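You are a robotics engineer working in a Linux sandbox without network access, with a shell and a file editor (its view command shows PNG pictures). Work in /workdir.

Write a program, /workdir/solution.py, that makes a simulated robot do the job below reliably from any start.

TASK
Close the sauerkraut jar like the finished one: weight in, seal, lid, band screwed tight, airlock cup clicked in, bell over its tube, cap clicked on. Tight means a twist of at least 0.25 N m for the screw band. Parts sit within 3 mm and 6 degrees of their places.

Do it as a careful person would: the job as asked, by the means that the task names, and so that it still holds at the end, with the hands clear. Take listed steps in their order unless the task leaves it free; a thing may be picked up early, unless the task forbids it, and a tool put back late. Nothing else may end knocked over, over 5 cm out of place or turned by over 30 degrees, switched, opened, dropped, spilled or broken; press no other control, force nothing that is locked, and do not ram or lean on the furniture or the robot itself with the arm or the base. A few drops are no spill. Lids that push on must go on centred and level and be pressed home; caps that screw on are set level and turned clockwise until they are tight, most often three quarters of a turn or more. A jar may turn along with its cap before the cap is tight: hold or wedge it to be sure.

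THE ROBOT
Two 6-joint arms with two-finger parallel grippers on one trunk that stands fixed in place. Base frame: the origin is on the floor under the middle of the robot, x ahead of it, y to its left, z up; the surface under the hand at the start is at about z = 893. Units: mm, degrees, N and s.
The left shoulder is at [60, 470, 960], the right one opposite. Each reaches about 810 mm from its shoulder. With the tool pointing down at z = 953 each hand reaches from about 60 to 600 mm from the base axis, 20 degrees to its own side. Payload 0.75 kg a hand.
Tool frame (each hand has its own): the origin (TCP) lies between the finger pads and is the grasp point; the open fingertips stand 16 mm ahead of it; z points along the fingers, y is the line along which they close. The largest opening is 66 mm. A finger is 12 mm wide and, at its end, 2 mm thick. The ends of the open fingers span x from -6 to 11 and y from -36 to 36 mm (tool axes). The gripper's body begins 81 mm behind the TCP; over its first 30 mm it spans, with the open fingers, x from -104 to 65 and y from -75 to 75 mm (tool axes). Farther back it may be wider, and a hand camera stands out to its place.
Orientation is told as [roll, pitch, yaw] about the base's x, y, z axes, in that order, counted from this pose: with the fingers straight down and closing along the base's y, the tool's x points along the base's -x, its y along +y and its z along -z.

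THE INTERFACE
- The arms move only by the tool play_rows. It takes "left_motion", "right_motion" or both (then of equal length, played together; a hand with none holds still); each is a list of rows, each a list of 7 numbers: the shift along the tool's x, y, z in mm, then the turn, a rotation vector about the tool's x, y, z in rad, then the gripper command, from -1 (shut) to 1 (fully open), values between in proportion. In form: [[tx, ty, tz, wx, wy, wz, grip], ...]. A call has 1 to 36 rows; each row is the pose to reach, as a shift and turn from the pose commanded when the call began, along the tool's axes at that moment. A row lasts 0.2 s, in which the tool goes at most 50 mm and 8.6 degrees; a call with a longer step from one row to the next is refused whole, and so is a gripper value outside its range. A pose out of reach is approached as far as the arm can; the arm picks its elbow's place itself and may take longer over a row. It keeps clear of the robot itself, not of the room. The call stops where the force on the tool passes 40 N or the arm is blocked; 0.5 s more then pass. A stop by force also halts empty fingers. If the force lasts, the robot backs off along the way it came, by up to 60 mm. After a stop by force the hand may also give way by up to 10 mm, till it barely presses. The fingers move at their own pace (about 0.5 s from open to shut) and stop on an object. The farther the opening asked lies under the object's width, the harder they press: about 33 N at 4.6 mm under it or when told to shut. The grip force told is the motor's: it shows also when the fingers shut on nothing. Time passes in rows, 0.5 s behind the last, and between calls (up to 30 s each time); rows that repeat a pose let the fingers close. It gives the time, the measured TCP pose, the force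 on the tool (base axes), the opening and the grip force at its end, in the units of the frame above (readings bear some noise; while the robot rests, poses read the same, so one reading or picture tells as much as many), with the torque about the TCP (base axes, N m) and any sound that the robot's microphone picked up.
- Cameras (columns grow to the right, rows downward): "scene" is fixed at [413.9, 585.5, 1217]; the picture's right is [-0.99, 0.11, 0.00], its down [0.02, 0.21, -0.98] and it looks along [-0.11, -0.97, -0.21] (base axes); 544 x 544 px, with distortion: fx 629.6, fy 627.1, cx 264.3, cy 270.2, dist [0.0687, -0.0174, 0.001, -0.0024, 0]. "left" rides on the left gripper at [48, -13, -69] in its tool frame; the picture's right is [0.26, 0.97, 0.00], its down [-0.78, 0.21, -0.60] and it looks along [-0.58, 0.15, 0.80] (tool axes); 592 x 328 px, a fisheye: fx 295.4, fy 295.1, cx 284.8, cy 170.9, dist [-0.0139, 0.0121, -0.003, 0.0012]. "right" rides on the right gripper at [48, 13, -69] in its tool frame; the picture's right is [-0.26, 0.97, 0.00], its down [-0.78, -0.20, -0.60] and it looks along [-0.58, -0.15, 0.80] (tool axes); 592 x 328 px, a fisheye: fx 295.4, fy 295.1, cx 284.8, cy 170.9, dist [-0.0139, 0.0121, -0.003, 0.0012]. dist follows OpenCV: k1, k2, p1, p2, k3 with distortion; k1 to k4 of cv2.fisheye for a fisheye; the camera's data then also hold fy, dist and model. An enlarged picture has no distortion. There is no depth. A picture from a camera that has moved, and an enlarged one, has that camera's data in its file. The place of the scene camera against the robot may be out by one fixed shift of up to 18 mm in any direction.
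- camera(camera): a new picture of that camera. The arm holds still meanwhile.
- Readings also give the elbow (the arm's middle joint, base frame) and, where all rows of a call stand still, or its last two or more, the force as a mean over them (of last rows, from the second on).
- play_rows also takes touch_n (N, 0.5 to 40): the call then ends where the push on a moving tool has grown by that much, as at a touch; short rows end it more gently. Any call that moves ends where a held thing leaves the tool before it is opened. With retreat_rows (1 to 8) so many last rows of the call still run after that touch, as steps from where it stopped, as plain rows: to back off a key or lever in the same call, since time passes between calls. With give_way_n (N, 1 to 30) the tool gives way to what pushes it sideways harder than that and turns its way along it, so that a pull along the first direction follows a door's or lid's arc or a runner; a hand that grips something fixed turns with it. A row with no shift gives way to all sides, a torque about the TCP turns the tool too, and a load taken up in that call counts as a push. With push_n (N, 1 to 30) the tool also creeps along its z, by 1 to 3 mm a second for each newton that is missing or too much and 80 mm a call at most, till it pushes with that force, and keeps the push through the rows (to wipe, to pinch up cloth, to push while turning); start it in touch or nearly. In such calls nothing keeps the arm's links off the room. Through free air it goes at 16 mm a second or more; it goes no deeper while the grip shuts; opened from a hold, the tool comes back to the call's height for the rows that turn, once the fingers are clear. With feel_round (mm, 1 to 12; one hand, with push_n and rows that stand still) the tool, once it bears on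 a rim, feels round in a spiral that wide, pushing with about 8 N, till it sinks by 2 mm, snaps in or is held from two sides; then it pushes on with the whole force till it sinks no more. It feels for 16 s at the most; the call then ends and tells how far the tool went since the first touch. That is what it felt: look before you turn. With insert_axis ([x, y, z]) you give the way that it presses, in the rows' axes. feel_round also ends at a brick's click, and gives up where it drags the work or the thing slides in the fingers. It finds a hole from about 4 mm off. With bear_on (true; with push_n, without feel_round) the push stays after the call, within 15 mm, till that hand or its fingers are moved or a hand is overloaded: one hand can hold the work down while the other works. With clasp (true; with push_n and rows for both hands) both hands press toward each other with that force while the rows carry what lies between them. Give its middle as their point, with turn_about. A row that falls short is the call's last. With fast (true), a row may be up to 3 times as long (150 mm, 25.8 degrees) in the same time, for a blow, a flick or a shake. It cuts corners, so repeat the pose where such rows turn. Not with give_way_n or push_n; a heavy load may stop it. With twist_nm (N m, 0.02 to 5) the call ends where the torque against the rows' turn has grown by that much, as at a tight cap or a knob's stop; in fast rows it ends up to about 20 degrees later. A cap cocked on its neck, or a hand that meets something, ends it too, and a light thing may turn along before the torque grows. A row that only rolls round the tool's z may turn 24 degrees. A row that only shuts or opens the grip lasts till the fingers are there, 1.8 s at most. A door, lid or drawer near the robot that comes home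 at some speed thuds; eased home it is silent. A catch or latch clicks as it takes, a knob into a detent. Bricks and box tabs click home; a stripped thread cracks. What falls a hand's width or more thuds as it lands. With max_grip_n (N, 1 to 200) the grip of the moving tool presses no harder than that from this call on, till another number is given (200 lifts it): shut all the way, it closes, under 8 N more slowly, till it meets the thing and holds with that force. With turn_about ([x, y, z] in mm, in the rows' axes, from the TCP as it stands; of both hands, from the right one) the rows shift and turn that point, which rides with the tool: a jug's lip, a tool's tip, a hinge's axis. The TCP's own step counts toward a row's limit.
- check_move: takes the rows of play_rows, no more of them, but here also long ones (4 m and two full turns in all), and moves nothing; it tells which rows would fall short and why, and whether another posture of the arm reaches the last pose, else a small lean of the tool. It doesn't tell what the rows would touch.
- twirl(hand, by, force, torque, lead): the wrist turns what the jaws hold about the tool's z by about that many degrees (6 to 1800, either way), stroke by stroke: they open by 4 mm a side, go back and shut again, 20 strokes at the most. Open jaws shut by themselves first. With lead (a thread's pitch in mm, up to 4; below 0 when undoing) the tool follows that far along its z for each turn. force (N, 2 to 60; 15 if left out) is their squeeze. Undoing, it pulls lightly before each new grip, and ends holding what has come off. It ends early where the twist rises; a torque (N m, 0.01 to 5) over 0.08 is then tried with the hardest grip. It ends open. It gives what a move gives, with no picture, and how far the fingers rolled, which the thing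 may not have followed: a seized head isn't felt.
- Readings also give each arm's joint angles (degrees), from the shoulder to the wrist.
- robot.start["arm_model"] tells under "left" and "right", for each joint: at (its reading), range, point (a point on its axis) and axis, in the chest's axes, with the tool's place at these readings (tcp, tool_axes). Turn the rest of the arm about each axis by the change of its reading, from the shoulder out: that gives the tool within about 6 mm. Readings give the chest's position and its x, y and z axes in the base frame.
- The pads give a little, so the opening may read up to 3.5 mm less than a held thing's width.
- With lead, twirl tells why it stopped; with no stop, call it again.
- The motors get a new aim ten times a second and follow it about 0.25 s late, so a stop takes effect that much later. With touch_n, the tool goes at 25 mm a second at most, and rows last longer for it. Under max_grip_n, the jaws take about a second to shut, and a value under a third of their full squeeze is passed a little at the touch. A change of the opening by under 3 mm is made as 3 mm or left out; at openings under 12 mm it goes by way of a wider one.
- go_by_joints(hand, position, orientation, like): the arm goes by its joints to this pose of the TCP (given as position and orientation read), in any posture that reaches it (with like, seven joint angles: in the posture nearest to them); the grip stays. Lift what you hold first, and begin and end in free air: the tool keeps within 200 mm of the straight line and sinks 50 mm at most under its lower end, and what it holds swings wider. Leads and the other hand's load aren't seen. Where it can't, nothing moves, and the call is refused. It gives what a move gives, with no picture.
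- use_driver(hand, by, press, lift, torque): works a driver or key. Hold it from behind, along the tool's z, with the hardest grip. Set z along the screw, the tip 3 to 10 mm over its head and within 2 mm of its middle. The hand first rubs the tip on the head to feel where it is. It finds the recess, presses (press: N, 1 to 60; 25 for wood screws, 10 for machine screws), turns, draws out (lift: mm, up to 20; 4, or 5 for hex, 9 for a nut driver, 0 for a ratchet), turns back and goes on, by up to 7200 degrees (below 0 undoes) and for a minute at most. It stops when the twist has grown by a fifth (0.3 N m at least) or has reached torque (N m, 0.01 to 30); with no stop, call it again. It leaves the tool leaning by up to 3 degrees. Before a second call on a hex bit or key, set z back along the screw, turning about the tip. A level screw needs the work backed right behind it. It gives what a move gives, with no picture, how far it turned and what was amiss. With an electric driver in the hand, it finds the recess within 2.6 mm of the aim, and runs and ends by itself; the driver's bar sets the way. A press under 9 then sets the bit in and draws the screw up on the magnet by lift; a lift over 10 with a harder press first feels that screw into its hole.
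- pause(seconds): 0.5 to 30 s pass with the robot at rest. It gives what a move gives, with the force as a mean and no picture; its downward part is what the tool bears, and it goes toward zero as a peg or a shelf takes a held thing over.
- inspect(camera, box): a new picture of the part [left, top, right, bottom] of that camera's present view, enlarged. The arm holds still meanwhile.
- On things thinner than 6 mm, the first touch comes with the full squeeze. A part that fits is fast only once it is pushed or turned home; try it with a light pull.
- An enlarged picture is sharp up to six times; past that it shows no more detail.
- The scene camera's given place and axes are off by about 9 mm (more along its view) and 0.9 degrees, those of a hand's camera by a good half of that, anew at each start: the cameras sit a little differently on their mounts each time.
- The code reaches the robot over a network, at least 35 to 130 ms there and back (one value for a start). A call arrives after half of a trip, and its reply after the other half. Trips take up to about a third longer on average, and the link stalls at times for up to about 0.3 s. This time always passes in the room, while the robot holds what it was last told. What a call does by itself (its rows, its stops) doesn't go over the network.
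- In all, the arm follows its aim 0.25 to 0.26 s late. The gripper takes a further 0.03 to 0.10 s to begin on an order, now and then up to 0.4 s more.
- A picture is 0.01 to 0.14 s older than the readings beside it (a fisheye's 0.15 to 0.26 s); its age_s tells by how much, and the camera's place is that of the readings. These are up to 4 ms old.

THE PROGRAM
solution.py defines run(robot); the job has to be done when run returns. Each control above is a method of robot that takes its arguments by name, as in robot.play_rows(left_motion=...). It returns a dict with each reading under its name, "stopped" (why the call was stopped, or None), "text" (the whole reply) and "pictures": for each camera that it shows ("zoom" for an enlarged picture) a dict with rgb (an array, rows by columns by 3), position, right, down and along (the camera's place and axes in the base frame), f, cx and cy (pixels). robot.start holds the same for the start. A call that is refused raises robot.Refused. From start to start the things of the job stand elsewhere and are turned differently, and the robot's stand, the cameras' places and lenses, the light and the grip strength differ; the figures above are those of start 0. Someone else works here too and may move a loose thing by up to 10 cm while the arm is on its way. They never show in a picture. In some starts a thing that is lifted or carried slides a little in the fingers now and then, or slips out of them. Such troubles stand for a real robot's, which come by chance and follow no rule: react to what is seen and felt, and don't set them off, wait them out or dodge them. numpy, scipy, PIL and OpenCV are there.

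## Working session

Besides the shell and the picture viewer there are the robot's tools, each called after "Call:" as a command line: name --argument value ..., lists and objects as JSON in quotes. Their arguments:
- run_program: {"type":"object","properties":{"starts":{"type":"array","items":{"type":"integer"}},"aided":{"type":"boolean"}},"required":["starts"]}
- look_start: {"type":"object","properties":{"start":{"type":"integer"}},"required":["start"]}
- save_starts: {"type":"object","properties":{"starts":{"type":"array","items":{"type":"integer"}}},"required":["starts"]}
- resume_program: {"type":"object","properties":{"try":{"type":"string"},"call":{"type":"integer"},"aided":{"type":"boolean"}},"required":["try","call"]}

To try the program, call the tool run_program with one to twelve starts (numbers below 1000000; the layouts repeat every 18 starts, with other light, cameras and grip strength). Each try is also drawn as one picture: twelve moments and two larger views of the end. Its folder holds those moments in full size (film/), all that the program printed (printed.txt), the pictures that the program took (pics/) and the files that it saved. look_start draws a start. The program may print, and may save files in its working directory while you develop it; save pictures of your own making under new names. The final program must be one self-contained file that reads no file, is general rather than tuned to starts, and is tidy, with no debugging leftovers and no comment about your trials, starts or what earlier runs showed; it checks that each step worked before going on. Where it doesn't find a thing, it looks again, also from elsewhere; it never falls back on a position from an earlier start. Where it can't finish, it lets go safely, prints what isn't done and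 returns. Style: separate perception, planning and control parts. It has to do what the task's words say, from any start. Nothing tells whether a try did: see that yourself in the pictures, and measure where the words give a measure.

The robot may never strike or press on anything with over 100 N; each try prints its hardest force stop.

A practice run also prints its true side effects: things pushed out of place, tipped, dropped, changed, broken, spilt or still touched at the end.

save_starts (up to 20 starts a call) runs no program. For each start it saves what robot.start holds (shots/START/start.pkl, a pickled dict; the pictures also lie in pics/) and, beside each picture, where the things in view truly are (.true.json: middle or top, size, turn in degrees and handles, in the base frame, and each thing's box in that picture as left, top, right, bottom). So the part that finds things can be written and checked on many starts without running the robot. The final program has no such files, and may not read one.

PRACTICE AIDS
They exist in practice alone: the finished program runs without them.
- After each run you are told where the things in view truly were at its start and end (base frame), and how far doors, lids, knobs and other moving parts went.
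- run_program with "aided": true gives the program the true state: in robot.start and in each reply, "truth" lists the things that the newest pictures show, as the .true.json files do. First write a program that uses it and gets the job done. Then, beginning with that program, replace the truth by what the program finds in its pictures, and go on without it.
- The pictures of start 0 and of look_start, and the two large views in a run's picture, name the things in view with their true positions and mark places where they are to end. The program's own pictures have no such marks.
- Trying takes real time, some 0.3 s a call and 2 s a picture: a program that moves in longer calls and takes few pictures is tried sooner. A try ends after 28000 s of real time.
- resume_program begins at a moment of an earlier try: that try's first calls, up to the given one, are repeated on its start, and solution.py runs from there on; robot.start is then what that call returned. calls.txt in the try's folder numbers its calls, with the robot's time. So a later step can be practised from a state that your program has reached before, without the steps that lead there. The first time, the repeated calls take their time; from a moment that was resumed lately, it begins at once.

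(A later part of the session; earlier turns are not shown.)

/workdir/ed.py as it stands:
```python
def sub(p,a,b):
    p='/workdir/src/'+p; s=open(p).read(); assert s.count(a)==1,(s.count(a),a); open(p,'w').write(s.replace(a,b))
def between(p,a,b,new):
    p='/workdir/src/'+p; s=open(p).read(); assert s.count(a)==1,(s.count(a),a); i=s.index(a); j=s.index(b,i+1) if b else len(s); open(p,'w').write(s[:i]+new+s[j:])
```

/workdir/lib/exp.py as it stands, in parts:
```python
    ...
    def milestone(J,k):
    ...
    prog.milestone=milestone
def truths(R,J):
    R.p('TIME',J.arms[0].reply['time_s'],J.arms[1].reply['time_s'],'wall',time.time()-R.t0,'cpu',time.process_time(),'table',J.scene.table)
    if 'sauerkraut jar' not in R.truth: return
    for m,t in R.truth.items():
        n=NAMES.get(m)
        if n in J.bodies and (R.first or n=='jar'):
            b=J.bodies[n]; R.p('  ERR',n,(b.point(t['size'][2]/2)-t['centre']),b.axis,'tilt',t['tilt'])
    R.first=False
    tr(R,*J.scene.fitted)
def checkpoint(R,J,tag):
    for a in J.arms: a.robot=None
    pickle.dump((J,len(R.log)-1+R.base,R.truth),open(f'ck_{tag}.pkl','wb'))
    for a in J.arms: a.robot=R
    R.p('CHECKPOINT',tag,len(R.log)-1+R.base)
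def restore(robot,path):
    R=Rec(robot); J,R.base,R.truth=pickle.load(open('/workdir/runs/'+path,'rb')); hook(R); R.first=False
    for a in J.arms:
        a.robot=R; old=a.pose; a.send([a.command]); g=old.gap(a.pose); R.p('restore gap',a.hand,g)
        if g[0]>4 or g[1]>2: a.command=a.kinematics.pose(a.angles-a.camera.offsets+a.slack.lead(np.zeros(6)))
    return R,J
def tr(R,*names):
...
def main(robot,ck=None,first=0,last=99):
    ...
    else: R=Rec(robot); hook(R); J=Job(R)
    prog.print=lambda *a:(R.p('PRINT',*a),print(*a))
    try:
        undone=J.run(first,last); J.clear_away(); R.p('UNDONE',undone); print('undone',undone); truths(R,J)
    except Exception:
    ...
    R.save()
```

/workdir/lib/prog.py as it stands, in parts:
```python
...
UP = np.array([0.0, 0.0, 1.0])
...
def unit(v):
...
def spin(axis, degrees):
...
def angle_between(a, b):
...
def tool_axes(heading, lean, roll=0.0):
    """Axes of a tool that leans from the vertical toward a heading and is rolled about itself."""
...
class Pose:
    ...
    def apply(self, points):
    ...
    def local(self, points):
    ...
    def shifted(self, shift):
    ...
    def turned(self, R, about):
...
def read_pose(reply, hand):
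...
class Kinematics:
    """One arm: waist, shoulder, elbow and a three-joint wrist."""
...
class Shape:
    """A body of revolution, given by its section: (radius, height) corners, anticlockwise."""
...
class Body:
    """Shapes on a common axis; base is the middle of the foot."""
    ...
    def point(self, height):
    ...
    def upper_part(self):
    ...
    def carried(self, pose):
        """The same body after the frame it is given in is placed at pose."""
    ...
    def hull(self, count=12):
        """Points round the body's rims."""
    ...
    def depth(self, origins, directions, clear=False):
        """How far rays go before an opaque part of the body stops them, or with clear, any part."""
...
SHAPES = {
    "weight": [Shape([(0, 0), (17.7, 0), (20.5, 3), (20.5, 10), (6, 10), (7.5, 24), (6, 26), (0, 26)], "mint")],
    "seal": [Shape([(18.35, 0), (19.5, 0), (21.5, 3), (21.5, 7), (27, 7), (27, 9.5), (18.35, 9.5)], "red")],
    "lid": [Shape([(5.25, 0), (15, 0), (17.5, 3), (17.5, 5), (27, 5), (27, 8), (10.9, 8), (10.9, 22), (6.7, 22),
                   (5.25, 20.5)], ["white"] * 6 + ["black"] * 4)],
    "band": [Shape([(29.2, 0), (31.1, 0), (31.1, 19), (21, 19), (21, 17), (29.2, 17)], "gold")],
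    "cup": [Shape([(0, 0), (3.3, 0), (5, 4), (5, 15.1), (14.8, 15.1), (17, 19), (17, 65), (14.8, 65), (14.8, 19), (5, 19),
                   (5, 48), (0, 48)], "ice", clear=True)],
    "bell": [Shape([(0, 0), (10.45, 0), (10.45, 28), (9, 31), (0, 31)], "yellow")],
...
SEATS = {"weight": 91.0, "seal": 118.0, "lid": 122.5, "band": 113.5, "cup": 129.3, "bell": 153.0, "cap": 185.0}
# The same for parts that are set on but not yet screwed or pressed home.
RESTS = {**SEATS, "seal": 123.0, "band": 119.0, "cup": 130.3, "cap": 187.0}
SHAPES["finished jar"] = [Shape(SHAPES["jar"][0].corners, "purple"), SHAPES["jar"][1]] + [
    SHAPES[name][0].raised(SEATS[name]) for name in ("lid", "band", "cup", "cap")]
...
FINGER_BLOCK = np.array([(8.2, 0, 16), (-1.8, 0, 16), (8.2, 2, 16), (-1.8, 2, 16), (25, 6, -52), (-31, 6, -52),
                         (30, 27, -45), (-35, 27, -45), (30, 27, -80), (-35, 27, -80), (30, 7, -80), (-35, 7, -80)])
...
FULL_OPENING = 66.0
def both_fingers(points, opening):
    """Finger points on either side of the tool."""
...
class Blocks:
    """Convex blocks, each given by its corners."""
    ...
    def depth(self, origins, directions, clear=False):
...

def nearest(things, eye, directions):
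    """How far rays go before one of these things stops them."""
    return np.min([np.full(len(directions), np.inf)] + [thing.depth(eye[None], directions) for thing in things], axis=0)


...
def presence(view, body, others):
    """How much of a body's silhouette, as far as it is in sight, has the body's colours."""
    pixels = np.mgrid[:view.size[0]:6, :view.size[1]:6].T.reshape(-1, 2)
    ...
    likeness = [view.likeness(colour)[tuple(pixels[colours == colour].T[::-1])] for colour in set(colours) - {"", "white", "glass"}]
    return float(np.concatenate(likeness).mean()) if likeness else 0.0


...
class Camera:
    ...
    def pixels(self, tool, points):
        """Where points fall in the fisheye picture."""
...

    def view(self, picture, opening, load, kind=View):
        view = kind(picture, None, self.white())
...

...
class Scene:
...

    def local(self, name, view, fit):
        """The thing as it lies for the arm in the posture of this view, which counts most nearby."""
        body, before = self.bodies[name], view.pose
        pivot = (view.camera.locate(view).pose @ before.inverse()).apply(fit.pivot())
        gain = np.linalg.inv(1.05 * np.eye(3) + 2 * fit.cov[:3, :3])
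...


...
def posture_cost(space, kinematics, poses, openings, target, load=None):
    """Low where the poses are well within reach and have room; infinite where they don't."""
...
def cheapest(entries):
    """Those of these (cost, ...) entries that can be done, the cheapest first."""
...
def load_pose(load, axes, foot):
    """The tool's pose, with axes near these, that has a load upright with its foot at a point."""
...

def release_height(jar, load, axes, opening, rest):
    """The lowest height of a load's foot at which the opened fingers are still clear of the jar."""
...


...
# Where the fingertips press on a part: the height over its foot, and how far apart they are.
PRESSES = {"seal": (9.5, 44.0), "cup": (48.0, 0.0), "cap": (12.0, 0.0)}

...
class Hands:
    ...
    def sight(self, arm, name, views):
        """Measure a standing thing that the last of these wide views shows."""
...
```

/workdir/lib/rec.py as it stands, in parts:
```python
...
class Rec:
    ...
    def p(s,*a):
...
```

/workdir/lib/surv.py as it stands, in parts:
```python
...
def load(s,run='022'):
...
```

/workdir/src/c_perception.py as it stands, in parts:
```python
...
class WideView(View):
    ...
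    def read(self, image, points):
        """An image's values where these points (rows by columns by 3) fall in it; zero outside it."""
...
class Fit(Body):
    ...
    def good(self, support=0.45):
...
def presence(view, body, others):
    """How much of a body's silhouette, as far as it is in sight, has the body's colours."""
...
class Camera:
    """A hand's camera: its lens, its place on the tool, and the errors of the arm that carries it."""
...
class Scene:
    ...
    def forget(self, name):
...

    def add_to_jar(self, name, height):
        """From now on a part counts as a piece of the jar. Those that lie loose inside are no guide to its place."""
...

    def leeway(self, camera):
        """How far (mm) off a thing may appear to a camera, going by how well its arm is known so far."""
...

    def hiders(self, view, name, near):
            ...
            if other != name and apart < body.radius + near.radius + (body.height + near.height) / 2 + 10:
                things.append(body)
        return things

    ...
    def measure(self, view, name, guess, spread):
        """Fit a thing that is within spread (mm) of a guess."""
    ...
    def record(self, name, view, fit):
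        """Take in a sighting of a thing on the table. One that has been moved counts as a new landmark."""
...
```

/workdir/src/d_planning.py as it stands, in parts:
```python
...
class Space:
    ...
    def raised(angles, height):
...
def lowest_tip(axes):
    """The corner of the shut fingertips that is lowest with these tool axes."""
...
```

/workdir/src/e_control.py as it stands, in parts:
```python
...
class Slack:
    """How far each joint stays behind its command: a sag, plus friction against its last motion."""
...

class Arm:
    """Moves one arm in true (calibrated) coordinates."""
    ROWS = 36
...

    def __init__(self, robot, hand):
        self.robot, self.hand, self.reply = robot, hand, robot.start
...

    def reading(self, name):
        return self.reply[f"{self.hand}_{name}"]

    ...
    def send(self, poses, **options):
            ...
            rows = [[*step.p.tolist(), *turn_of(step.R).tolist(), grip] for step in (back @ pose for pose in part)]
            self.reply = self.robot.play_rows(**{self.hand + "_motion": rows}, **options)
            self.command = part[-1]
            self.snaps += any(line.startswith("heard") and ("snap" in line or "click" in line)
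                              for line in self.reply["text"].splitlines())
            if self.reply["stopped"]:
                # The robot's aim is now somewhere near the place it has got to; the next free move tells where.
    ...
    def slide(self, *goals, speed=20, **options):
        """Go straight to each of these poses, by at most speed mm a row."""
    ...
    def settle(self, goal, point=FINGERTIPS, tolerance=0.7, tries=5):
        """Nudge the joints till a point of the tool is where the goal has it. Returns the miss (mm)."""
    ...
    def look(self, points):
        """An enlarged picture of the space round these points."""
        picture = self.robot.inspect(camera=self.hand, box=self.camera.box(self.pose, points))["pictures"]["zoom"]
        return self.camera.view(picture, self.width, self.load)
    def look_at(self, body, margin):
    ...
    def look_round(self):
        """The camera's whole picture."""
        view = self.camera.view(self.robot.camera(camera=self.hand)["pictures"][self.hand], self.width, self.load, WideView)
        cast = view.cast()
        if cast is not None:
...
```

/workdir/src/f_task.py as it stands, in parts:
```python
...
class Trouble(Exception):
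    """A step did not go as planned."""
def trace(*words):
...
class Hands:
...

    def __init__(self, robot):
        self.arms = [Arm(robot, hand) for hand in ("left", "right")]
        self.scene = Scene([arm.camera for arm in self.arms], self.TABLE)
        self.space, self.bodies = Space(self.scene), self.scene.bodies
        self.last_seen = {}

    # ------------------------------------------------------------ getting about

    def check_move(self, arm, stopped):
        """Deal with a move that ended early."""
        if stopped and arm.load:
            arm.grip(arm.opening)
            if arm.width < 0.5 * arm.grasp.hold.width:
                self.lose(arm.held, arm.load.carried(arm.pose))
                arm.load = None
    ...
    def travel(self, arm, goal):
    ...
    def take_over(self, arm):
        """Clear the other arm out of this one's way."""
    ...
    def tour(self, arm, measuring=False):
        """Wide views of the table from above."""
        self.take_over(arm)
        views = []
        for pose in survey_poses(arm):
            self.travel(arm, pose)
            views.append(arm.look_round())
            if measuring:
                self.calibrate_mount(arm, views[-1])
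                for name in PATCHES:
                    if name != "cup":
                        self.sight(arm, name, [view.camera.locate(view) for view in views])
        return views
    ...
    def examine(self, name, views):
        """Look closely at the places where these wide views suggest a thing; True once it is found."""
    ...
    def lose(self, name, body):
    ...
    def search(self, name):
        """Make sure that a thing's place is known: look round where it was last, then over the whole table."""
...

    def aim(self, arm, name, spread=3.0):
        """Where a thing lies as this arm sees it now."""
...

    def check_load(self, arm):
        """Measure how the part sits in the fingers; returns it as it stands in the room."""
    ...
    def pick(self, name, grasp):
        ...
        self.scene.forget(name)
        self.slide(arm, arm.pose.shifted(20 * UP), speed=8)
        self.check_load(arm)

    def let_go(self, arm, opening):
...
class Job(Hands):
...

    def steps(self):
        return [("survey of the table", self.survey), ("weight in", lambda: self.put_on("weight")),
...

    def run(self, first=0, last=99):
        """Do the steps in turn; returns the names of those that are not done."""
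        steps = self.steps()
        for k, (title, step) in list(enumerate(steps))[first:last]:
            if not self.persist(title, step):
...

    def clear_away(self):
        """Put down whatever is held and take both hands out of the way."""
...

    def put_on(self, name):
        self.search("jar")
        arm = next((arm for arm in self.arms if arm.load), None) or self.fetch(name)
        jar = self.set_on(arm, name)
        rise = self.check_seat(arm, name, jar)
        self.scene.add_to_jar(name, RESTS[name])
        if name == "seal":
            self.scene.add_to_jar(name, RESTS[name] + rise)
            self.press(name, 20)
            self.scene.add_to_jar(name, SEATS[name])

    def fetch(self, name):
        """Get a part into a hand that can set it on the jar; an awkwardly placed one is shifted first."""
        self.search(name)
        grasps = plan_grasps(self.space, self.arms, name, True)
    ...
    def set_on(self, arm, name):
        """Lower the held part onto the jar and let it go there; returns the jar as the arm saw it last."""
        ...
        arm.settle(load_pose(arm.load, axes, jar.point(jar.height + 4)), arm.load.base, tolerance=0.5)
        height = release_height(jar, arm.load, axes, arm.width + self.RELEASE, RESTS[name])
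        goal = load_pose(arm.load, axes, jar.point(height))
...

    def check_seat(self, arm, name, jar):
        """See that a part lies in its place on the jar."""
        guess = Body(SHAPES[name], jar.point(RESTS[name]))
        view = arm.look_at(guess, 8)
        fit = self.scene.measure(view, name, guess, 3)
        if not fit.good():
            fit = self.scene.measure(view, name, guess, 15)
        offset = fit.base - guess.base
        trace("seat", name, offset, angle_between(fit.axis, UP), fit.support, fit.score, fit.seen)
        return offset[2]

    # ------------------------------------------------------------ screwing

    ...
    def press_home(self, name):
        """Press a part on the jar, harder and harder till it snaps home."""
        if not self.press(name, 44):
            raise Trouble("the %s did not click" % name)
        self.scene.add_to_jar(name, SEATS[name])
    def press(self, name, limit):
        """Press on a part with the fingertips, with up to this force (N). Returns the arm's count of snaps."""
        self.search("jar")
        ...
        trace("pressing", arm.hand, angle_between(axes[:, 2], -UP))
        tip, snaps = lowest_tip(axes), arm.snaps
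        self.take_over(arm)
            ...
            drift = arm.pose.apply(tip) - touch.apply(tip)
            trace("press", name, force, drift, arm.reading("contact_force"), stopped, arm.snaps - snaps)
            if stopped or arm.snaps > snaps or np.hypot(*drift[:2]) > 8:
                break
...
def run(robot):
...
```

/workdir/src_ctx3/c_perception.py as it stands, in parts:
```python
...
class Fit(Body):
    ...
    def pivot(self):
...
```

```bash
cd /workdir; python3 - <<'EOF'
from ed import *
sub('b_models.py','(5, 48), (0, 48)]','(5, 52.5), (0, 52.5)]')
sub('b_models.py','"cap": 187.0}','"cap": 186.0}')
sub('b_models.py','''SHAPES["finished jar"] =''','''# Through the cup's wall the bell has no colour.
SUNK_BELL = [Shape(SHAPES["bell"][0].corners, "glass")]
SHAPES["finished jar"] =''')
sub('d_planning.py','"cup": (48.0, 0.0)','"lid": (8.0, 40.0), "cup": (52.5, 0.0)')
sub('c_perception.py','''    return float(np.concatenate(likeness).mean()) if likeness else 0.0
''','''    return float((np.concatenate([[], *likeness]).sum() + 30) / (sum(map(len, likeness)) + 30))
''')
sub('c_perception.py','''    """How much of a body's silhouette, as far as it is in sight, has the body's colours."""''','''    """How much of a body's silhouette has the body's colours; it tends to one where little of it is in sight."""''')
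sub('c_perception.py','''    def local(self, name, view, fit):
        """The thing as it lies for the arm in the posture of this view, which counts most nearby."""
        body, before = self.bodies[name], view.pose
''','''    def local(self, body, view, fit):
        """A body as it lies for the arm in the posture of this view, which counts most nearby."""
        before = view.pose
''')
sub('c_perception.py','''    def view(self, picture, opening, load, kind=View):''','''    def share_in_sight(self, tool, points, hiders):
        """The share of these points that are well inside the picture with nothing in front of them."""
        off_centre, eye = np.abs(self.pixels(tool, points) - self.size / 2), (tool @ self.mount).p
        clear = nearest(hiders, eye, unit(points - eye), clear=True) > np.linalg.norm(points - eye, axis=1)
        return float(np.mean(clear & np.all(off_centre < np.array([0.65, 0.46]) * self.size[1], axis=1)))

    def view(self, picture, opening, load, kind=View):''')
sub('c_perception.py','''def nearest(things, eye, directions):
    """How far rays go before one of these things stops them."""
    return np.min([np.full(len(directions), np.inf)] + [thing.depth(eye[None], directions) for thing in things], axis=0)''','''def nearest(things, eye, directions, clear=False):
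    """How far rays go before one of these things stops them."""
    return np.min([np.full(len(directions), np.inf)] + [thing.depth(eye[None], directions, clear) for thing in things], axis=0)''')
sub('d_planning.py','''def release_height(''','''def plan_lookout(space, arm, axes):
    """A pose near the one for setting the load on, from which the camera has a good view of the jar's top."""
    jar, found = space.bodies["jar"], []
    points = jar.upper_part().hull()
    points = points[points[:, 2] > jar.base[2] + jar.height - 30]
    above, sideways = load_pose(arm.load, axes, jar.point(jar.height + 24)), unit(axes[:, 1] * (1, 1, 0))
    for pitch, back, aside in itertools.product((0, 15, 30), (0, 30, 60), (0, -36, 36)):
        pose = above.turned(spin(sideways, pitch * np.sign(axes[2, 2] * -1 - 1e-3)), above.apply(arm.load.base))
        pose = pose.shifted(back * np.cross(UP, sideways) + aside * sideways)
        hiders = [Blocks(pose, both_fingers(FINGER_BLOCK, arm.width)), arm.load.carried(pose)]
        cost = 40 * max(0.8 - arm.camera.share_in_sight(pose, points, hiders), 0) + 0.12 * pitch + 0.05 * (back + abs(aside))
        found.append((cost + posture_cost(space, arm.kinematics, [pose], arm.width, (), arm.load), pose))
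    return next((pose for _, pose in cheapest(found)), above)


def release_height(''')
EOF
python3 - <<'EOF'
import sys; sys.path.insert(0,'/workdir/lib')
from prog import *
for roll in (0,180):
    ax=tool_axes(0,50,roll); y=ax[:,1]
    print(roll,ax[:,0].round(2),y.round(2),ax[:,2].round(2),'back',np.cross(UP,y).round(2),'z after +15',(spin(y,15)@ax[:,2]).round(2))
EOF
```

```text
0 [-0.64  0.   -0.77] [0. 1. 0.] [ 0.77  0.   -0.64] back [-1.  0.  0.] z after +15 [ 0.57  0.   -0.82]
180 [0.64 0.   0.77] [ 0. -1.  0.] [ 0.77  0.   -0.64] back [ 1.  0. -0.] z after +15 [ 0.91  0.   -0.42]
```

```bash
cd /workdir; python3 - <<'EOF'
from ed import *
sub('d_planning.py','spin(sideways, pitch * np.sign(axes[2, 2] * -1 - 1e-3))','spin(sideways, pitch)')
# link
sub('e_control.py','''class Arm:
''','''class Link:
    """The robot's controls, with a count of the snaps that its microphone has heard."""

    def __init__(self, robot):
        self.robot, self.start, self.snaps = robot, robot.start, 0

    def call(self, control, **arguments):
        reply = getattr(self.robot, control)(**arguments)
        self.snaps += any(line.startswith("heard") and ("snap" in line or "click" in line) for line in reply["text"].splitlines())
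        return reply


class Arm:
''')
between('e_control.py','    def __init__(self, robot, hand):','    def reading(','''    def __init__(self, link, hand):
        self.link, self.hand, self.reply = link, hand, link.start
        self.kinematics = Kinematics(link.start, hand)
        self.camera = Camera(link.start, hand, self.kinematics)
        self.command, self.slack, self.adrift = read_pose(link.start, hand), Slack(), False
        self.opening, self.load, self.held, self.grasp, self.origin = FULL_OPENING, None, None, None, None
        self.side = 1 if hand == "left" else -1

''')
sub('e_control.py','self.robot.play_rows(**{','self.link.call("play_rows", **{')
sub('e_control.py','''            self.snaps += any(line.startswith("heard") and ("snap" in line or "click" in line)
                              for line in self.reply["text"].splitlines())
''','')
sub('e_control.py','self.robot.inspect(camera','self.link.call("inspect", camera')
sub('e_control.py','''        view = self.camera.view(self.robot.camera(camera=self.hand)["pictures"][self.hand], self.width, self.load, WideView)
''','''        picture = self.link.call("camera", camera=self.hand)["pictures"][self.hand]
        view = self.camera.view(picture, self.width, self.load, WideView)
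''')
sub('f_task.py','''        self.arms = [Arm(robot, hand) for hand''','''        self.link = Link(robot)
        self.arms = [Arm(self.link, hand) for hand''')
between('c_perception.py','    def add_to_jar(','    def leeway','''    def jar_shapes(self, without=None):
        """The jar with the parts that are on it. Those that lie loose inside are no guide to its place."""
        return SHAPES["jar"] + [SHAPES[part][0].raised(foot) for part, foot in self.fitted.items()
                                if part not in ("weight", "bell", without)]

    def add_to_jar(self, name, height):
        """From now on a part counts as a piece of the jar, with its foot at this height."""
        self.forget(name)
        self.fitted[name] = height
        self.shapes["jar"] = self.jar_shapes()
        self.bodies["jar"] = Body(self.shapes["jar"], self.forget("jar").base)

''')
sub('c_perception.py','''                things.append(body)
''','''                things.append(Body(self.jar_shapes(name), body.base) if other == "jar" else body)
''')
between('f_task.py','    def aim(self','    def check_load','''    def aim(self, arm, name, spread=3.0, before=None):
        """Where a thing lies as this arm sees it now; before is where it saw it from near by."""
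        known = self.bodies[name]
        guess = (before or known).upper_part()
        for margin in (spread, 30):
            view = arm.look_at(guess, margin)
            fit = self.scene.measure(view, name, guess, margin)
            trace("aim", name, fit.pivot() - guess.pivot(), "tilt", angle_between(fit.axis, guess.axis),
                  "sup", fit.support, fit.score, fit.seen, np.sqrt(np.diag(fit.cov)[:3]))
            if fit.good(0.45 if margin < 30 else 0.55) and abs(fit.pivot()[2] - guess.pivot()[2]) < 8:
                self.scene.record(name, view, fit)
                if np.linalg.norm(self.bodies[name].pivot() - known.pivot()) > 15:
                    raise Trouble("the %s has been moved" % name)
                return self.scene.local(before or self.bodies[name], view, fit)
        if presence(view, guess, self.scene.hiders(view, name, guess)) < 0.5:
            self.lose(name, known)
            raise Trouble("the %s is not where it was" % name)
        return before or known

''')
between('f_task.py','    def put_on(self','    def fetch','''    def put_on(self, name):
        self.search("jar")
        arm = next((arm for arm in self.arms if arm.load), None) or self.fetch(name)
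        self.snaps[name] = self.link.snaps
        self.check_seat(arm, name, self.set_on(arm, name))

    def press_level(self, name):
        """Push a snug part down if it has not dropped into its seat by itself."""
        if self.scene.fitted[name] > SEATS[name] + 1.5:
            self.press(name, 20)
        if self.scene.fitted[name] > SEATS[name] + 2.5:
            raise Trouble("the %s does not go down" % name)

''')
between('f_task.py','        self.take_over(arm)\n        self.travel(arm, load_pose(arm.load, axes, jar.point(jar.height + 28)))','        height = release_height','''        self.take_over(arm)
        self.travel(arm, plan_lookout(self.space, arm, axes))
        jar = self.aim(arm, "jar", 8)
        self.travel(arm, load_pose(arm.load, axes, jar.point(jar.height + 20)))
        self.check_load(arm)
        self.slide(arm, load_pose(arm.load, axes, jar.point(jar.height + 7)), speed=6)
        jar = self.aim(arm, "jar", before=jar)
        self.check_load(arm)
        arm.settle(load_pose(arm.load, axes, jar.point(jar.height + 4)), arm.load.base, tolerance=0.5)
''')
between('f_task.py','    def check_seat(','    # ------------------------------------------------------------ screwing','''    def check_seat(self, arm, name, jar):
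        """See that a part lies in its place on the jar."""
        guess = Body(SUNK_BELL if name == "bell" else SHAPES[name], jar.point(self.scene.fitted.get(name, RESTS[name])))
        view = arm.look_at(guess, 8)
        fit = self.scene.measure(view, name, guess, 3)
        if not fit.good():
            fit = self.scene.measure(view, name, guess, 15)
        offset = fit.base - jar.point(SEATS[name])
        trace("seat", name, offset, angle_between(fit.axis, UP), fit.support, fit.score, fit.seen)
        self.scene.add_to_jar(name, SEATS[name] + max(offset[2], 0) if name in ("seal", "lid") and fit.good() else RESTS[name])

''')
between('f_task.py','    def steps(self)','    def run(self','''    def __init__(self, robot):
        super().__init__(robot)
        self.snaps, self.screwed = {}, 0.0

    def steps(self):
        return [("survey of the table", self.survey), ("weight in", self.put_on, "weight"),
                ("seal on", self.put_on, "seal"), ("seal down", self.press_level, "seal"),
                ("lid on", self.put_on, "lid"), ("lid down", self.press_level, "lid"),
                ("band on", self.put_on, "band"), ("band screwed tight", self.screw_band),
                ("cup in", self.put_on, "cup"), ("cup clicked in", self.press_home, "cup"),
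                ("bell over the tube", self.put_on, "bell"),
                ("cap on", self.put_on, "cap"), ("cap clicked on", self.press_home, "cap")]

''')
between('f_task.py','        for k, (title, step) in list','    def clear_away','''        for k, step in list(enumerate(steps))[first:last]:
            if not self.persist(*step):
                return [title for title, *_ in steps[k:]]
            milestone(self, k + 1)
        return []

    def persist(self, title, step, *arguments):
        for _ in range(self.TRIES):
            try:
                step(*arguments)
                return True
            except Trouble as trouble:
                print("%s: %s" % (title, trouble))
        return False

''')
sub('f_task.py','''        if not self.press(name, 44):
            raise''','''        if self.link.snaps == self.snaps[name]:
            self.press(name, 36)
        if self.link.snaps == self.snaps[name]:
            raise''')
sub('f_task.py','''with up to this force (N). Returns the arm's count of snaps."""''','''with up to this force (N), or till it snaps."""''')
sub('f_task.py','lowest_tip(axes), arm.snaps','lowest_tip(axes), self.link.snaps')
sub('f_task.py','stopped, arm.snaps - snaps)\n            if stopped or arm.snaps > snaps','stopped)\n            if stopped or self.link.snaps > snaps')
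sub('f_task.py','''        self.check_seat(arm, name, jar)
        return arm.snaps - snaps
''','''        self.check_seat(arm, name, jar)
''')
sub('f_task.py','''speed=8)
        jar = self.aim(arm, "jar")
        over,''','''speed=8)
        jar = self.aim(arm, "jar", before=jar)
        over,''')
s=open('lib/exp.py').read()
s=s.replace("    for a in J.arms: a.robot=None\n","    J.link.robot=None\n").replace("    for a in J.arms: a.robot=R\n    R.p('CHECK","    J.link.robot=R\n    R.p('CHECK").replace("    for a in J.arms:\n        a.robot=R; old","    J.link.robot=R\n    for a in J.arms:\n        old")
s=s.replace("(R.p('PRINT',*a),print(*a))","R.p('PRINT',*a)")
s=s.replace("    tr(R,*J.scene.fitted)\n","    tr(R,*(list(J.scene.fitted)[-1:] if not final else J.scene.fitted))\n").replace("def truths(R,J):","def truths(R,J,final=False):").replace("print('undone',undone); truths(R,J)","print('undone',undone); truths(R,J,True)")
open('lib/exp.py','w').write(s)
EOF
cat > dg.py <<'EOF'
"""digest of runs: dg.py NNN [starts]"""
import sys,glob,re
for d in sorted(glob.glob('/workdir/runs/'+sys.argv[1]+'_*'),key=lambda d:int(d.split('start')[1])):
    if sys.argv[2:] and d.split('start')[1] not in sys.argv[2:]: continue
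    try: L=open(d+'/out.txt').read().split('\n')
    except OSError: continue
    print('=====',d.split('/')[-1]); end=False; o=[]
    for l in L:
        l=re.sub(r' +',' ',l).replace('[ ','[').replace(' ]',']').replace('the commanded pose is now the measured one','')
        if 'UNDONE' in l: end=True
        if end:
            if 'TRUE' in l: o.append(re.sub(r'.*TRUE ','',l).split(' yaw')[0].replace('.',''))
            elif 'UNDONE' in l or 'TIME' in l: print(l[:150])
            continue
        m=re.search(r'sup ([\d.]+)',l)
        show=bool(re.search('PRINT|Error|File|staging|screwing|examine.*(?<!cup)XXX',l)) or ('EVENT' in l and 'snap' not in l and 'torque grew' not in l)
        if m and float(m.group(1))<0.45 and not (' aim jar' in l and ' 0.0 0 ' in l): show=True
        if ' load ' in l or ' aim ' in l:
            v=[float(x) for x in re.search(r'\[([^\]]*)\]',l[l.index(' '):]).group(1).split()]; t=float(re.search(r'(?:turned|tilt) ([\d.]+)',l).group(1))
            if max(map(abs,v))>(2.5 if ' load ' in l else 4) or t>5: show=True
        if ' grip ' in l and float(l.split()[2])>2: show=True
        if ' seat ' in l:
            v=[float(x) for x in re.search(r'\[([^\]]*)\]',l[l.index(' '):]).group(1).split()]; w=l.split(']')[-1].split()
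            if max(abs(v[0]),abs(v[1]))>2.2 or float(w[0])>4 or float(w[1])<.55: show=True
        if ' mount ' in l and float(l.split()[-1])<.7: show=True
        if show: print(l[:170])
    print(' | '.join(o))
EOF
./dev.sh; python3 -c "
import sys; sys.path.insert(0,'lib'); import exp"
```

```text
(no output)
```

Call:
run_program --starts '[0,3,5,8,9,10]' --aided true

```text
start 0: the program ran to its end; ended at 768 s after 508 calls; force stops 0; side effects: none; picture: runs/031_start0/film.png
truly, at the start (base frame, mm): sauerkraut jar middle [480.0, -112.0, 955.0], turned 111.0 degrees; pickle weight middle [347.0, -34.0, 906.0], turned 177.0 degrees; jar seal middle [332.0, -145.0, 898.0], turned -82.0 degrees; airlock lid middle [413.0, -291.0, 904.0], turned 121.0 degrees; airlock bell middle [407.0, -53.0, 908.0], turned 25.0 degrees; screw band middle [455.0, 27.0, 902.0], turned 176.0 degrees; airlock cup middle [546.0, -32.0, 910.0], turned 84.0 degrees; dust cap middle [414.0, -195.0, 899.0], turned 171.0 degrees; airlock stand middle [532.0, 10.0, 903.0], turned 180.0 degrees; waffle iron lid middle [470.0, -449.0, 982.0], turned to -0.0 degrees (shut 0.0, open 100.0); finished kraut jar middle [620.0, -130.0, 992.0], turned -135.0 degrees; waffle iron dial middle [528.0, -363.0, 929.0], turned to 0.0 degrees (shut 0.0, open 90.0); waffle iron middle [470.0, -466.0, 929.0], turned 180.0 degrees; batter jug middle [634.0, -259.0, 943.0], turned 110.0 degrees
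truly, at the end (base frame, mm): sauerkraut jar middle [420.0, -116.0, 955.0], turned 106.0 degrees; pickle weight middle [420.0, -115.0, 996.0], turned 159.0 degrees; jar seal middle [420.0, -116.0, 1016.0], turned -97.0 degrees; airlock lid middle [419.0, -115.0, 1026.0], turned -156.0 degrees; airlock bell middle [419.0, -116.0, 1061.0], turned 92.0 degrees; screw band middle [420.0, -116.0, 1016.0], turned -98.0 degrees; airlock cup middle [419.0, -115.0, 1055.0], turned -161.0 degrees; dust cap middle [419.0, -115.0, 1084.0], turned 176.0 degrees; waffle iron lid middle [470.0, -449.0, 982.0], turned to -0.0 degrees (shut 0.0, open 100.0); waffle iron middle [470.0, -466.0, 929.0], turned 180.0 degrees; waffle iron dial middle [528.0, -363.0, 929.0], turned to 0.0 degrees (shut 0.0, open 90.0)
truly, parts that move: waffle iron lid turns from 0 (shut) to 100 (open) degrees: -0 at the start, -0 to -0 on the way, -0 at the end; waffle iron dial turns from 0 (shut) to 90 (open) degrees: 0 at the start, 0 to 0 on the way, 0 at the end; top baking drawer slides from 0 (shut) to 392 (open) mm: 0 at the start, 0 to 0 on the way, 0 at the end; vacuum pump knob slides from 0 (shut) to 26 (open) mm: -0 at the start, -0 to -0 on the way, -0 at the end; vacuum canister lid turns from 0 (shut) to 102 (open) degrees: -0 at the start, -0 to -0 on the way, -0 at the end; vacuum release button slides from 0 (shut) to 3 (open) mm: -0 at the start, -0 to -0 on the way, -0 at the end; second baking drawer slides from 0 (shut) to 392 (open) mm: 0 at the start, 0 to 0 on the way, 0 at the end
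undone []

start 3: the program ran to its end; ended at 1547 s after 884 calls; force stops 0; side effects: none; picture: runs/031_start3/film.png
truly, at the start (base frame, mm): sauerkraut jar middle [422.0, 113.0, 955.0], turned -100.0 degrees; pickle weight middle [326.0, 250.0, 906.0], turned -129.0 degrees; jar seal middle [331.0, 138.0, 898.0], turned -113.0 degrees; airlock lid middle [383.0, -54.0, 904.0], turned -52.0 degrees; airlock bell middle [478.0, -59.0, 908.0], turned 94.0 degrees; screw band middle [441.0, 209.0, 902.0], turned -158.0 degrees; airlock cup middle [660.0, 183.0, 910.0], turned -98.0 degrees; dust cap middle [427.0, 27.0, 899.0], turned 156.0 degrees; waffle iron lid middle [470.0, -248.0, 982.0], turned to -0.0 degrees (shut 0.0, open 100.0); waffle iron dial middle [528.0, -162.0, 929.0], turned to 0.0 degrees (shut 0.0, open 90.0); airlock stand middle [532.0, 210.0, 903.0], turned -180.0 degrees; waffle iron middle [470.0, -265.0, 929.0], turned -180.0 degrees; finished kraut jar middle [620.0, 70.0, 992.0], turned -135.0 degrees; batter jug middle [634.0, -59.0, 943.0], turned 110.0 degrees
truly, at the end (base frame, mm): sauerkraut jar middle [420.0, 123.0, 955.0], turned -95.0 degrees; pickle weight middle [419.0, 122.0, 996.0], turned -78.0 degrees; airlock lid middle [420.0, 123.0, 1026.0], turned -35.0 degrees; airlock bell middle [478.0, -59.0, 908.0], turned 94.0 degrees; screw band middle [420.0, 123.0, 1016.0], turned 42.0 degrees; airlock cup middle [521.0, -136.0, 910.0], turned 16.0 degrees; dust cap middle [393.0, 22.0, 899.0], turned 152.0 degrees; waffle iron lid middle [470.0, -248.0, 982.0], turned to -0.0 degrees (shut 0.0, open 100.0); waffle iron middle [470.0, -266.0, 929.0], turned 180.0 degrees; airlock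 stand middle [532.0, 210.0, 903.0], turned -180.0 degrees; waffle iron dial middle [528.0, -163.0, 929.0], turned to -0.0 degrees (shut 0.0, open 90.0)
truly, parts that move: waffle iron lid turns from 0 (shut) to 100 (open) degrees: -0 at the start, -0 to -0 on the way, -0 at the end; waffle iron dial turns from 0 (shut) to 90 (open) degrees: 0 at the start, 0 to 0 on the way, -0 at the end; top baking drawer slides from 0 (shut) to 392 (open) mm: 0 at the start, 0 to 0 on the way, 0 at the end; vacuum pump knob slides from 0 (shut) to 26 (open) mm: -0 at the start, -0 to -0 on the way, -0 at the end; vacuum canister lid turns from 0 (shut) to 102 (open) degrees: -0 at the start, -0 to -0 on the way, -0 at the end; vacuum release button slides from 0 (shut) to 3 (open) mm: -0 at the start, -0 to -0 on the way, -0 at the end; coffee mill crank turns from 0 (shut) to 360 (open) degrees: -0 at the start, -0 to -0 on the way, -0 at the end; second baking drawer slides from 0 (shut) to 392 (open) mm: 0 at the start, 0 to 0 on the way, 0 at the end
undone ['cup clicked in', 'bell over the tube', 'cap on', 'cap clicked on']

start 5: the program ran to its end; ended at 788 s after 482 calls; force stops 0; side effects: none; picture: runs/031_start5/film.png
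truly, at the start (base frame, mm): sauerkraut jar middle [460.0, 11.0, 955.0], turned -116.0 degrees; pickle weight middle [306.0, 134.0, 906.0], turned 66.0 degrees; jar seal middle [334.0, 40.0, 898.0], turned 30.0 degrees; airlock lid middle [360.0, -45.0, 904.0], turned 174.0 degrees; airlock bell middle [473.0, -174.0, 908.0], turned 69.0 degrees; screw band middle [439.0, 126.0, 902.0], turned -35.0 degrees; airlock cup middle [613.0, 98.0, 910.0], turned -17.0 degrees; dust cap middle [439.0, -88.0, 899.0], turned 178.0 degrees; airlock stand middle [532.0, 110.0, 903.0], turned -180.0 degrees; waffle iron lid middle [470.0, -348.0, 982.0], turned to -0.0 degrees (shut 0.0, open 100.0); waffle iron dial middle [528.0, -262.0, 929.0], turned to 0.0 degrees (shut 0.0, open 90.0); finished kraut jar middle [620.0, -30.0, 992.0], turned -135.0 degrees; waffle iron middle [470.0, -365.0, 929.0], turned -180.0 degrees; batter jug middle [634.0, -159.0, 943.0], turned 110.0 degrees
truly, at the end (base frame, mm): sauerkraut jar middle [378.0, 79.0, 955.0], turned -107.0 degrees; pickle weight middle [376.0, 79.0, 996.0], turned 60.0 degrees; jar seal middle [378.0, 79.0, 1016.0], turned 74.0 degrees; airlock lid middle [379.0, 79.0, 1026.0], turned -180.0 degrees; airlock bell middle [378.0, 80.0, 1061.0], turned 145.0 degrees; screw band middle [378.0, 79.0, 1016.0], turned 90.0 degrees; airlock cup middle [379.0, 79.0, 1055.0], turned 165.0 degrees; dust cap middle [379.0, 79.0, 1084.0], turned -127.0 degrees; waffle iron lid middle [470.0, -348.0, 982.0], turned to -0.0 degrees (shut 0.0, open 100.0); waffle iron middle [470.0, -365.0, 929.0], turned -180.0 degrees; waffle iron dial middle [528.0, -262.0, 929.0], turned to 0.0 degrees (shut 0.0, open 90.0)
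truly, parts that move: waffle iron lid turns from 0 (shut) to 100 (open) degrees: -0 at the start, -0 to -0 on the way, -0 at the end; waffle iron dial turns from 0 (shut) to 90 (open) degrees: 0 at the start, 0 to 0 on the way, 0 at the end; top baking drawer slides from 0 (shut) to 392 (open) mm: 0 at the start, 0 to 0 on the way, 0 at the end; vacuum pump knob slides from 0 (shut) to 26 (open) mm: -0 at the start, -0 to -0 on the way, -0 at the end; vacuum canister lid turns from 0 (shut) to 102 (open) degrees: -0 at the start, -0 to -0 on the way, -0 at the end; vacuum release button slides from 0 (shut) to 3 (open) mm: -0 at the start, -0 to -0 on the way, -0 at the end; coffee mill crank turns from 0 (shut) to 360 (open) degrees: -0 at the start, -0 to -0 on the way, -0 at the end; second baking drawer slides from 0 (shut) to 392 (open) mm: 0 at the start, 0 to 0 on the way, 0 at the end
undone []

start 8: the program ran to its end; ended at 816 s after 553 calls; force stops 0; side effects: pk cap is still touched; picture: runs/031_start8/film.png
truly, at the start (base frame, mm): sauerkraut jar middle [462.0, 98.0, 955.0], turned -111.0 degrees; pickle weight middle [331.0, 27.0, 906.0], turned 158.0 degrees; jar seal middle [444.0, -102.0, 898.0], turned -26.0 degrees; airlock lid middle [331.0, 162.0, 904.0], turned -12.0 degrees; airlock bell middle [348.0, 222.0, 908.0], turned -174.0 degrees; screw band middle [438.0, 212.0, 902.0], turned -171.0 degrees; airlock cup middle [599.0, 170.0, 910.0], turned -178.0 degrees; dust cap middle [681.0, 175.0, 899.0], turned -132.0 degrees; waffle iron lid middle [470.0, -248.0, 982.0], turned to -0.0 degrees (shut 0.0, open 100.0); airlock stand middle [532.0, 210.0, 903.0], turned -180.0 degrees; waffle iron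 middle [470.0, -265.0, 929.0], turned -180.0 degrees; finished kraut jar middle [620.0, 70.0, 992.0], turned -135.0 degrees; vacuum pump knob middle [700.0, -340.0, 1099.0], slid to -0.0 (shut 0.0, open 26.0); vacuum canister lid middle [700.0, -333.0, 1042.0], turned to -0.0 degrees (shut 0.0, open 102.0); waffle iron dial middle [528.0, -162.0, 929.0], turned to 0.0 degrees (shut 0.0, open 90.0)
truly, at the end (base frame, mm): sauerkraut jar middle [403.0, 106.0, 955.0], turned -106.0 degrees; pickle weight middle [403.0, 108.0, 996.0], turned -178.0 degrees; jar seal middle [403.0, 106.0, 1016.0], turned -44.0 degrees; airlock lid middle [403.0, 105.0, 1026.0], turned 16.0 degrees; airlock bell middle [403.0, 106.0, 1061.0], turned -158.0 degrees; screw band middle [403.0, 106.0, 1016.0], turned -2.0 degrees; airlock cup middle [403.0, 105.0, 1055.0], turned 103.0 degrees; dust cap middle [223.0, 406.0, 1148.0], turned -106.0 degrees; waffle iron lid middle [470.0, -248.0, 982.0], turned to -0.0 degrees (shut 0.0, open 100.0); waffle iron middle [470.0, -265.0, 929.0], turned -180.0 degrees; airlock stand middle [532.0, 210.0, 903.0], turned -180.0 degrees; waffle iron dial middle [528.0, -162.0, 929.0], turned to 0.0 degrees (shut 0.0, open 90.0)
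truly, parts that move: waffle iron lid turns from 0 (shut) to 100 (open) degrees: -0 at the start, -0 to -0 on the way, -0 at the end; vacuum pump knob slides from 0 (shut) to 26 (open) mm: -0 at the start, -0 to -0 on the way, -0 at the end; vacuum canister lid turns from 0 (shut) to 102 (open) degrees: -0 at the start, -0 to -0 on the way, -0 at the end; waffle iron dial turns from 0 (shut) to 90 (open) degrees: 0 at the start, 0 to 0 on the way, 0 at the end; top baking drawer slides from 0 (shut) to 392 (open) mm: 0 at the start, 0 to 0 on the way, 0 at the end; coffee mill crank turns from 0 (shut) to 360 (open) degrees: -0 at the start, -0 to -0 on the way, -0 at the end; vacuum release button slides from 0 (shut) to 3 (open) mm: -0 at the start, -0 to -0 on the way, -0 at the end; second baking drawer slides from 0 (shut) to 392 (open) mm: 0 at the start, 0 to 0 on the way, 0 at the end
undone ['cap on', 'cap clicked on']

start 9: the program ran to its end; ended at 1486 s after 715 calls; force stops 0; side effects: none; picture: runs/031_start9/film.png
truly, at the start (base frame, mm): sauerkraut jar middle [468.0, 99.0, 955.0], turned -130.0 degrees; pickle weight middle [340.0, 225.0, 906.0], turned 132.0 degrees; jar seal middle [413.0, -94.0, 898.0], turned -167.0 degrees; airlock lid middle [361.0, 27.0, 904.0], turned 37.0 degrees; airlock bell middle [327.0, -95.0, 908.0], turned 168.0 degrees; screw band middle [434.0, 218.0, 902.0], turned 137.0 degrees; airlock cup middle [652.0, 174.0, 910.0], turned -31.0 degrees; dust cap middle [458.0, 9.0, 899.0], turned -173.0 degrees; waffle iron lid middle [470.0, -248.0, 982.0], turned to -0.0 degrees (shut 0.0, open 100.0); waffle iron dial middle [528.0, -162.0, 929.0], turned to 0.0 degrees (shut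 0.0, open 90.0); waffle iron middle [470.0, -265.0, 929.0], turned -180.0 degrees; airlock stand middle [532.0, 210.0, 903.0], turned -180.0 degrees; finished kraut jar middle [620.0, 70.0, 992.0], turned -135.0 degrees; batter jug middle [634.0, -59.0, 943.0], turned 110.0 degrees
truly, at the end (base frame, mm): sauerkraut jar middle [412.0, 111.0, 955.0], turned -136.0 degrees; pickle weight middle [413.0, 109.0, 996.0], turned 131.0 degrees; airlock lid middle [412.0, 110.0, 1026.0], turned 32.0 degrees; airlock bell middle [327.0, -95.0, 908.0], turned 168.0 degrees; screw band middle [412.0, 111.0, 1016.0], turned -63.0 degrees; airlock cup middle [655.0, 171.0, 910.0], turned -31.0 degrees; dust cap middle [458.0, 9.0, 899.0], turned -173.0 degrees; waffle iron lid middle [470.0, -248.0, 982.0], turned to -0.0 degrees (shut 0.0, open 100.0); waffle iron middle [470.0, -265.0, 929.0], turned -180.0 degrees; airlock stand middle [532.0, 210.0, 903.0], turned -180.0 degrees; waffle iron dial middle [528.0, -162.0, 929.0], turned to 0.0 degrees (shut 0.0, open 90.0)
truly, parts that move: waffle iron lid turns from 0 (shut) to 100 (open) degrees: -0 at the start, -0 to -0 on the way, -0 at the end; waffle iron dial turns from 0 (shut) to 90 (open) degrees: 0 at the start, 0 to 0 on the way, 0 at the end; top baking drawer slides from 0 (shut) to 392 (open) mm: 0 at the start, 0 to 0 on the way, 0 at the end; vacuum pump knob slides from 0 (shut) to 26 (open) mm: -0 at the start, -0 to -0 on the way, -0 at the end; vacuum canister lid turns from 0 (shut) to 102 (open) degrees: -0 at the start, -0 to -0 on the way, -0 at the end; vacuum release button slides from 0 (shut) to 3 (open) mm: -0 at the start, -0 to -0 on the way, -0 at the end; coffee mill crank turns from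 0 (shut) to 360 (open) degrees: -0 at the start, -0 to -0 on the way, -0 at the end; second baking drawer slides from 0 (shut) to 392 (open) mm: 0 at the start, 0 to 0 on the way, 0 at the end
undone ['cup in', 'cup clicked in', 'bell over the tube', 'cap on', 'cap clicked on']

start 10: the program ran to its end; ended at 840 s after 441 calls; force stops 0; side effects: none; picture: runs/031_start10/film.png
truly, at the start (base frame, mm): sauerkraut jar middle [380.0, 34.0, 955.0], turned -81.0 degrees; pickle weight middle [312.0, 118.0, 906.0], turned -121.0 degrees; jar seal middle [496.0, -176.0, 898.0], turned 155.0 degrees; airlock lid middle [617.0, 68.0, 904.0], turned -172.0 degrees; airlock bell middle [333.0, -102.0, 908.0], turned -73.0 degrees; screw band middle [497.0, -29.0, 902.0], turned 111.0 degrees; airlock cup middle [400.0, 126.0, 910.0], turned 97.0 degrees; dust cap middle [594.0, 140.0, 899.0], turned 171.0 degrees; waffle iron lid middle [470.0, -348.0, 982.0], turned to -0.0 degrees (shut 0.0, open 100.0); airlock stand middle [532.0, 110.0, 903.0], turned -180.0 degrees; waffle iron dial middle [528.0, -262.0, 929.0], turned to 0.0 degrees (shut 0.0, open 90.0); waffle iron middle [470.0, -365.0, 929.0], turned -180.0 degrees; finished kraut jar middle [620.0, -30.0, 992.0], turned -135.0 degrees; batter jug middle [634.0, -159.0, 943.0], turned 110.0 degrees
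truly, at the end (base frame, mm): sauerkraut jar middle [427.0, -1.0, 955.0], turned 8.0 degrees; pickle weight middle [427.0, 0.0, 996.0], turned -33.0 degrees; airlock lid middle [428.0, -1.0, 1026.0], turned -74.0 degrees; airlock bell middle [333.0, -102.0, 908.0], turned -73.0 degrees; screw band middle [422.0, 1.0, 1024.0], turned -95.0 degrees; airlock cup middle [400.0, 126.0, 910.0], turned 97.0 degrees; dust cap middle [594.0, 140.0, 899.0], turned 171.0 degrees; waffle iron lid middle [470.0, -348.0, 982.0], turned to -0.0 degrees (shut 0.0, open 100.0); waffle iron middle [470.0, -365.0, 929.0], turned -180.0 degrees; waffle iron dial middle [528.0, -262.0, 929.0], turned to 0.0 degrees (shut 0.0, open 90.0)
truly, parts that move: waffle iron lid turns from 0 (shut) to 100 (open) degrees: -0 at the start, -0 to -0 on the way, -0 at the end; waffle iron dial turns from 0 (shut) to 90 (open) degrees: 0 at the start, 0 to 0 on the way, 0 at the end; top baking drawer slides from 0 (shut) to 392 (open) mm: 0 at the start, 0 to 0 on the way, 0 at the end; vacuum pump knob slides from 0 (shut) to 26 (open) mm: -0 at the start, -0 to -0 on the way, -0 at the end; vacuum canister lid turns from 0 (shut) to 102 (open) degrees: -0 at the start, -0 to -0 on the way, -0 at the end; coffee mill crank turns from 0 (shut) to 360 (open) degrees: -0 at the start, -0 to -0 on the way, -0 at the end; vacuum release button slides from 0 (shut) to 3 (open) mm: -0 at the start, -0 to -0 on the way, -0 at the end
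undone ['band screwed tight', 'cup in', 'cup clicked in', 'bell over the tube', 'cap on', 'cap clicked on']
```

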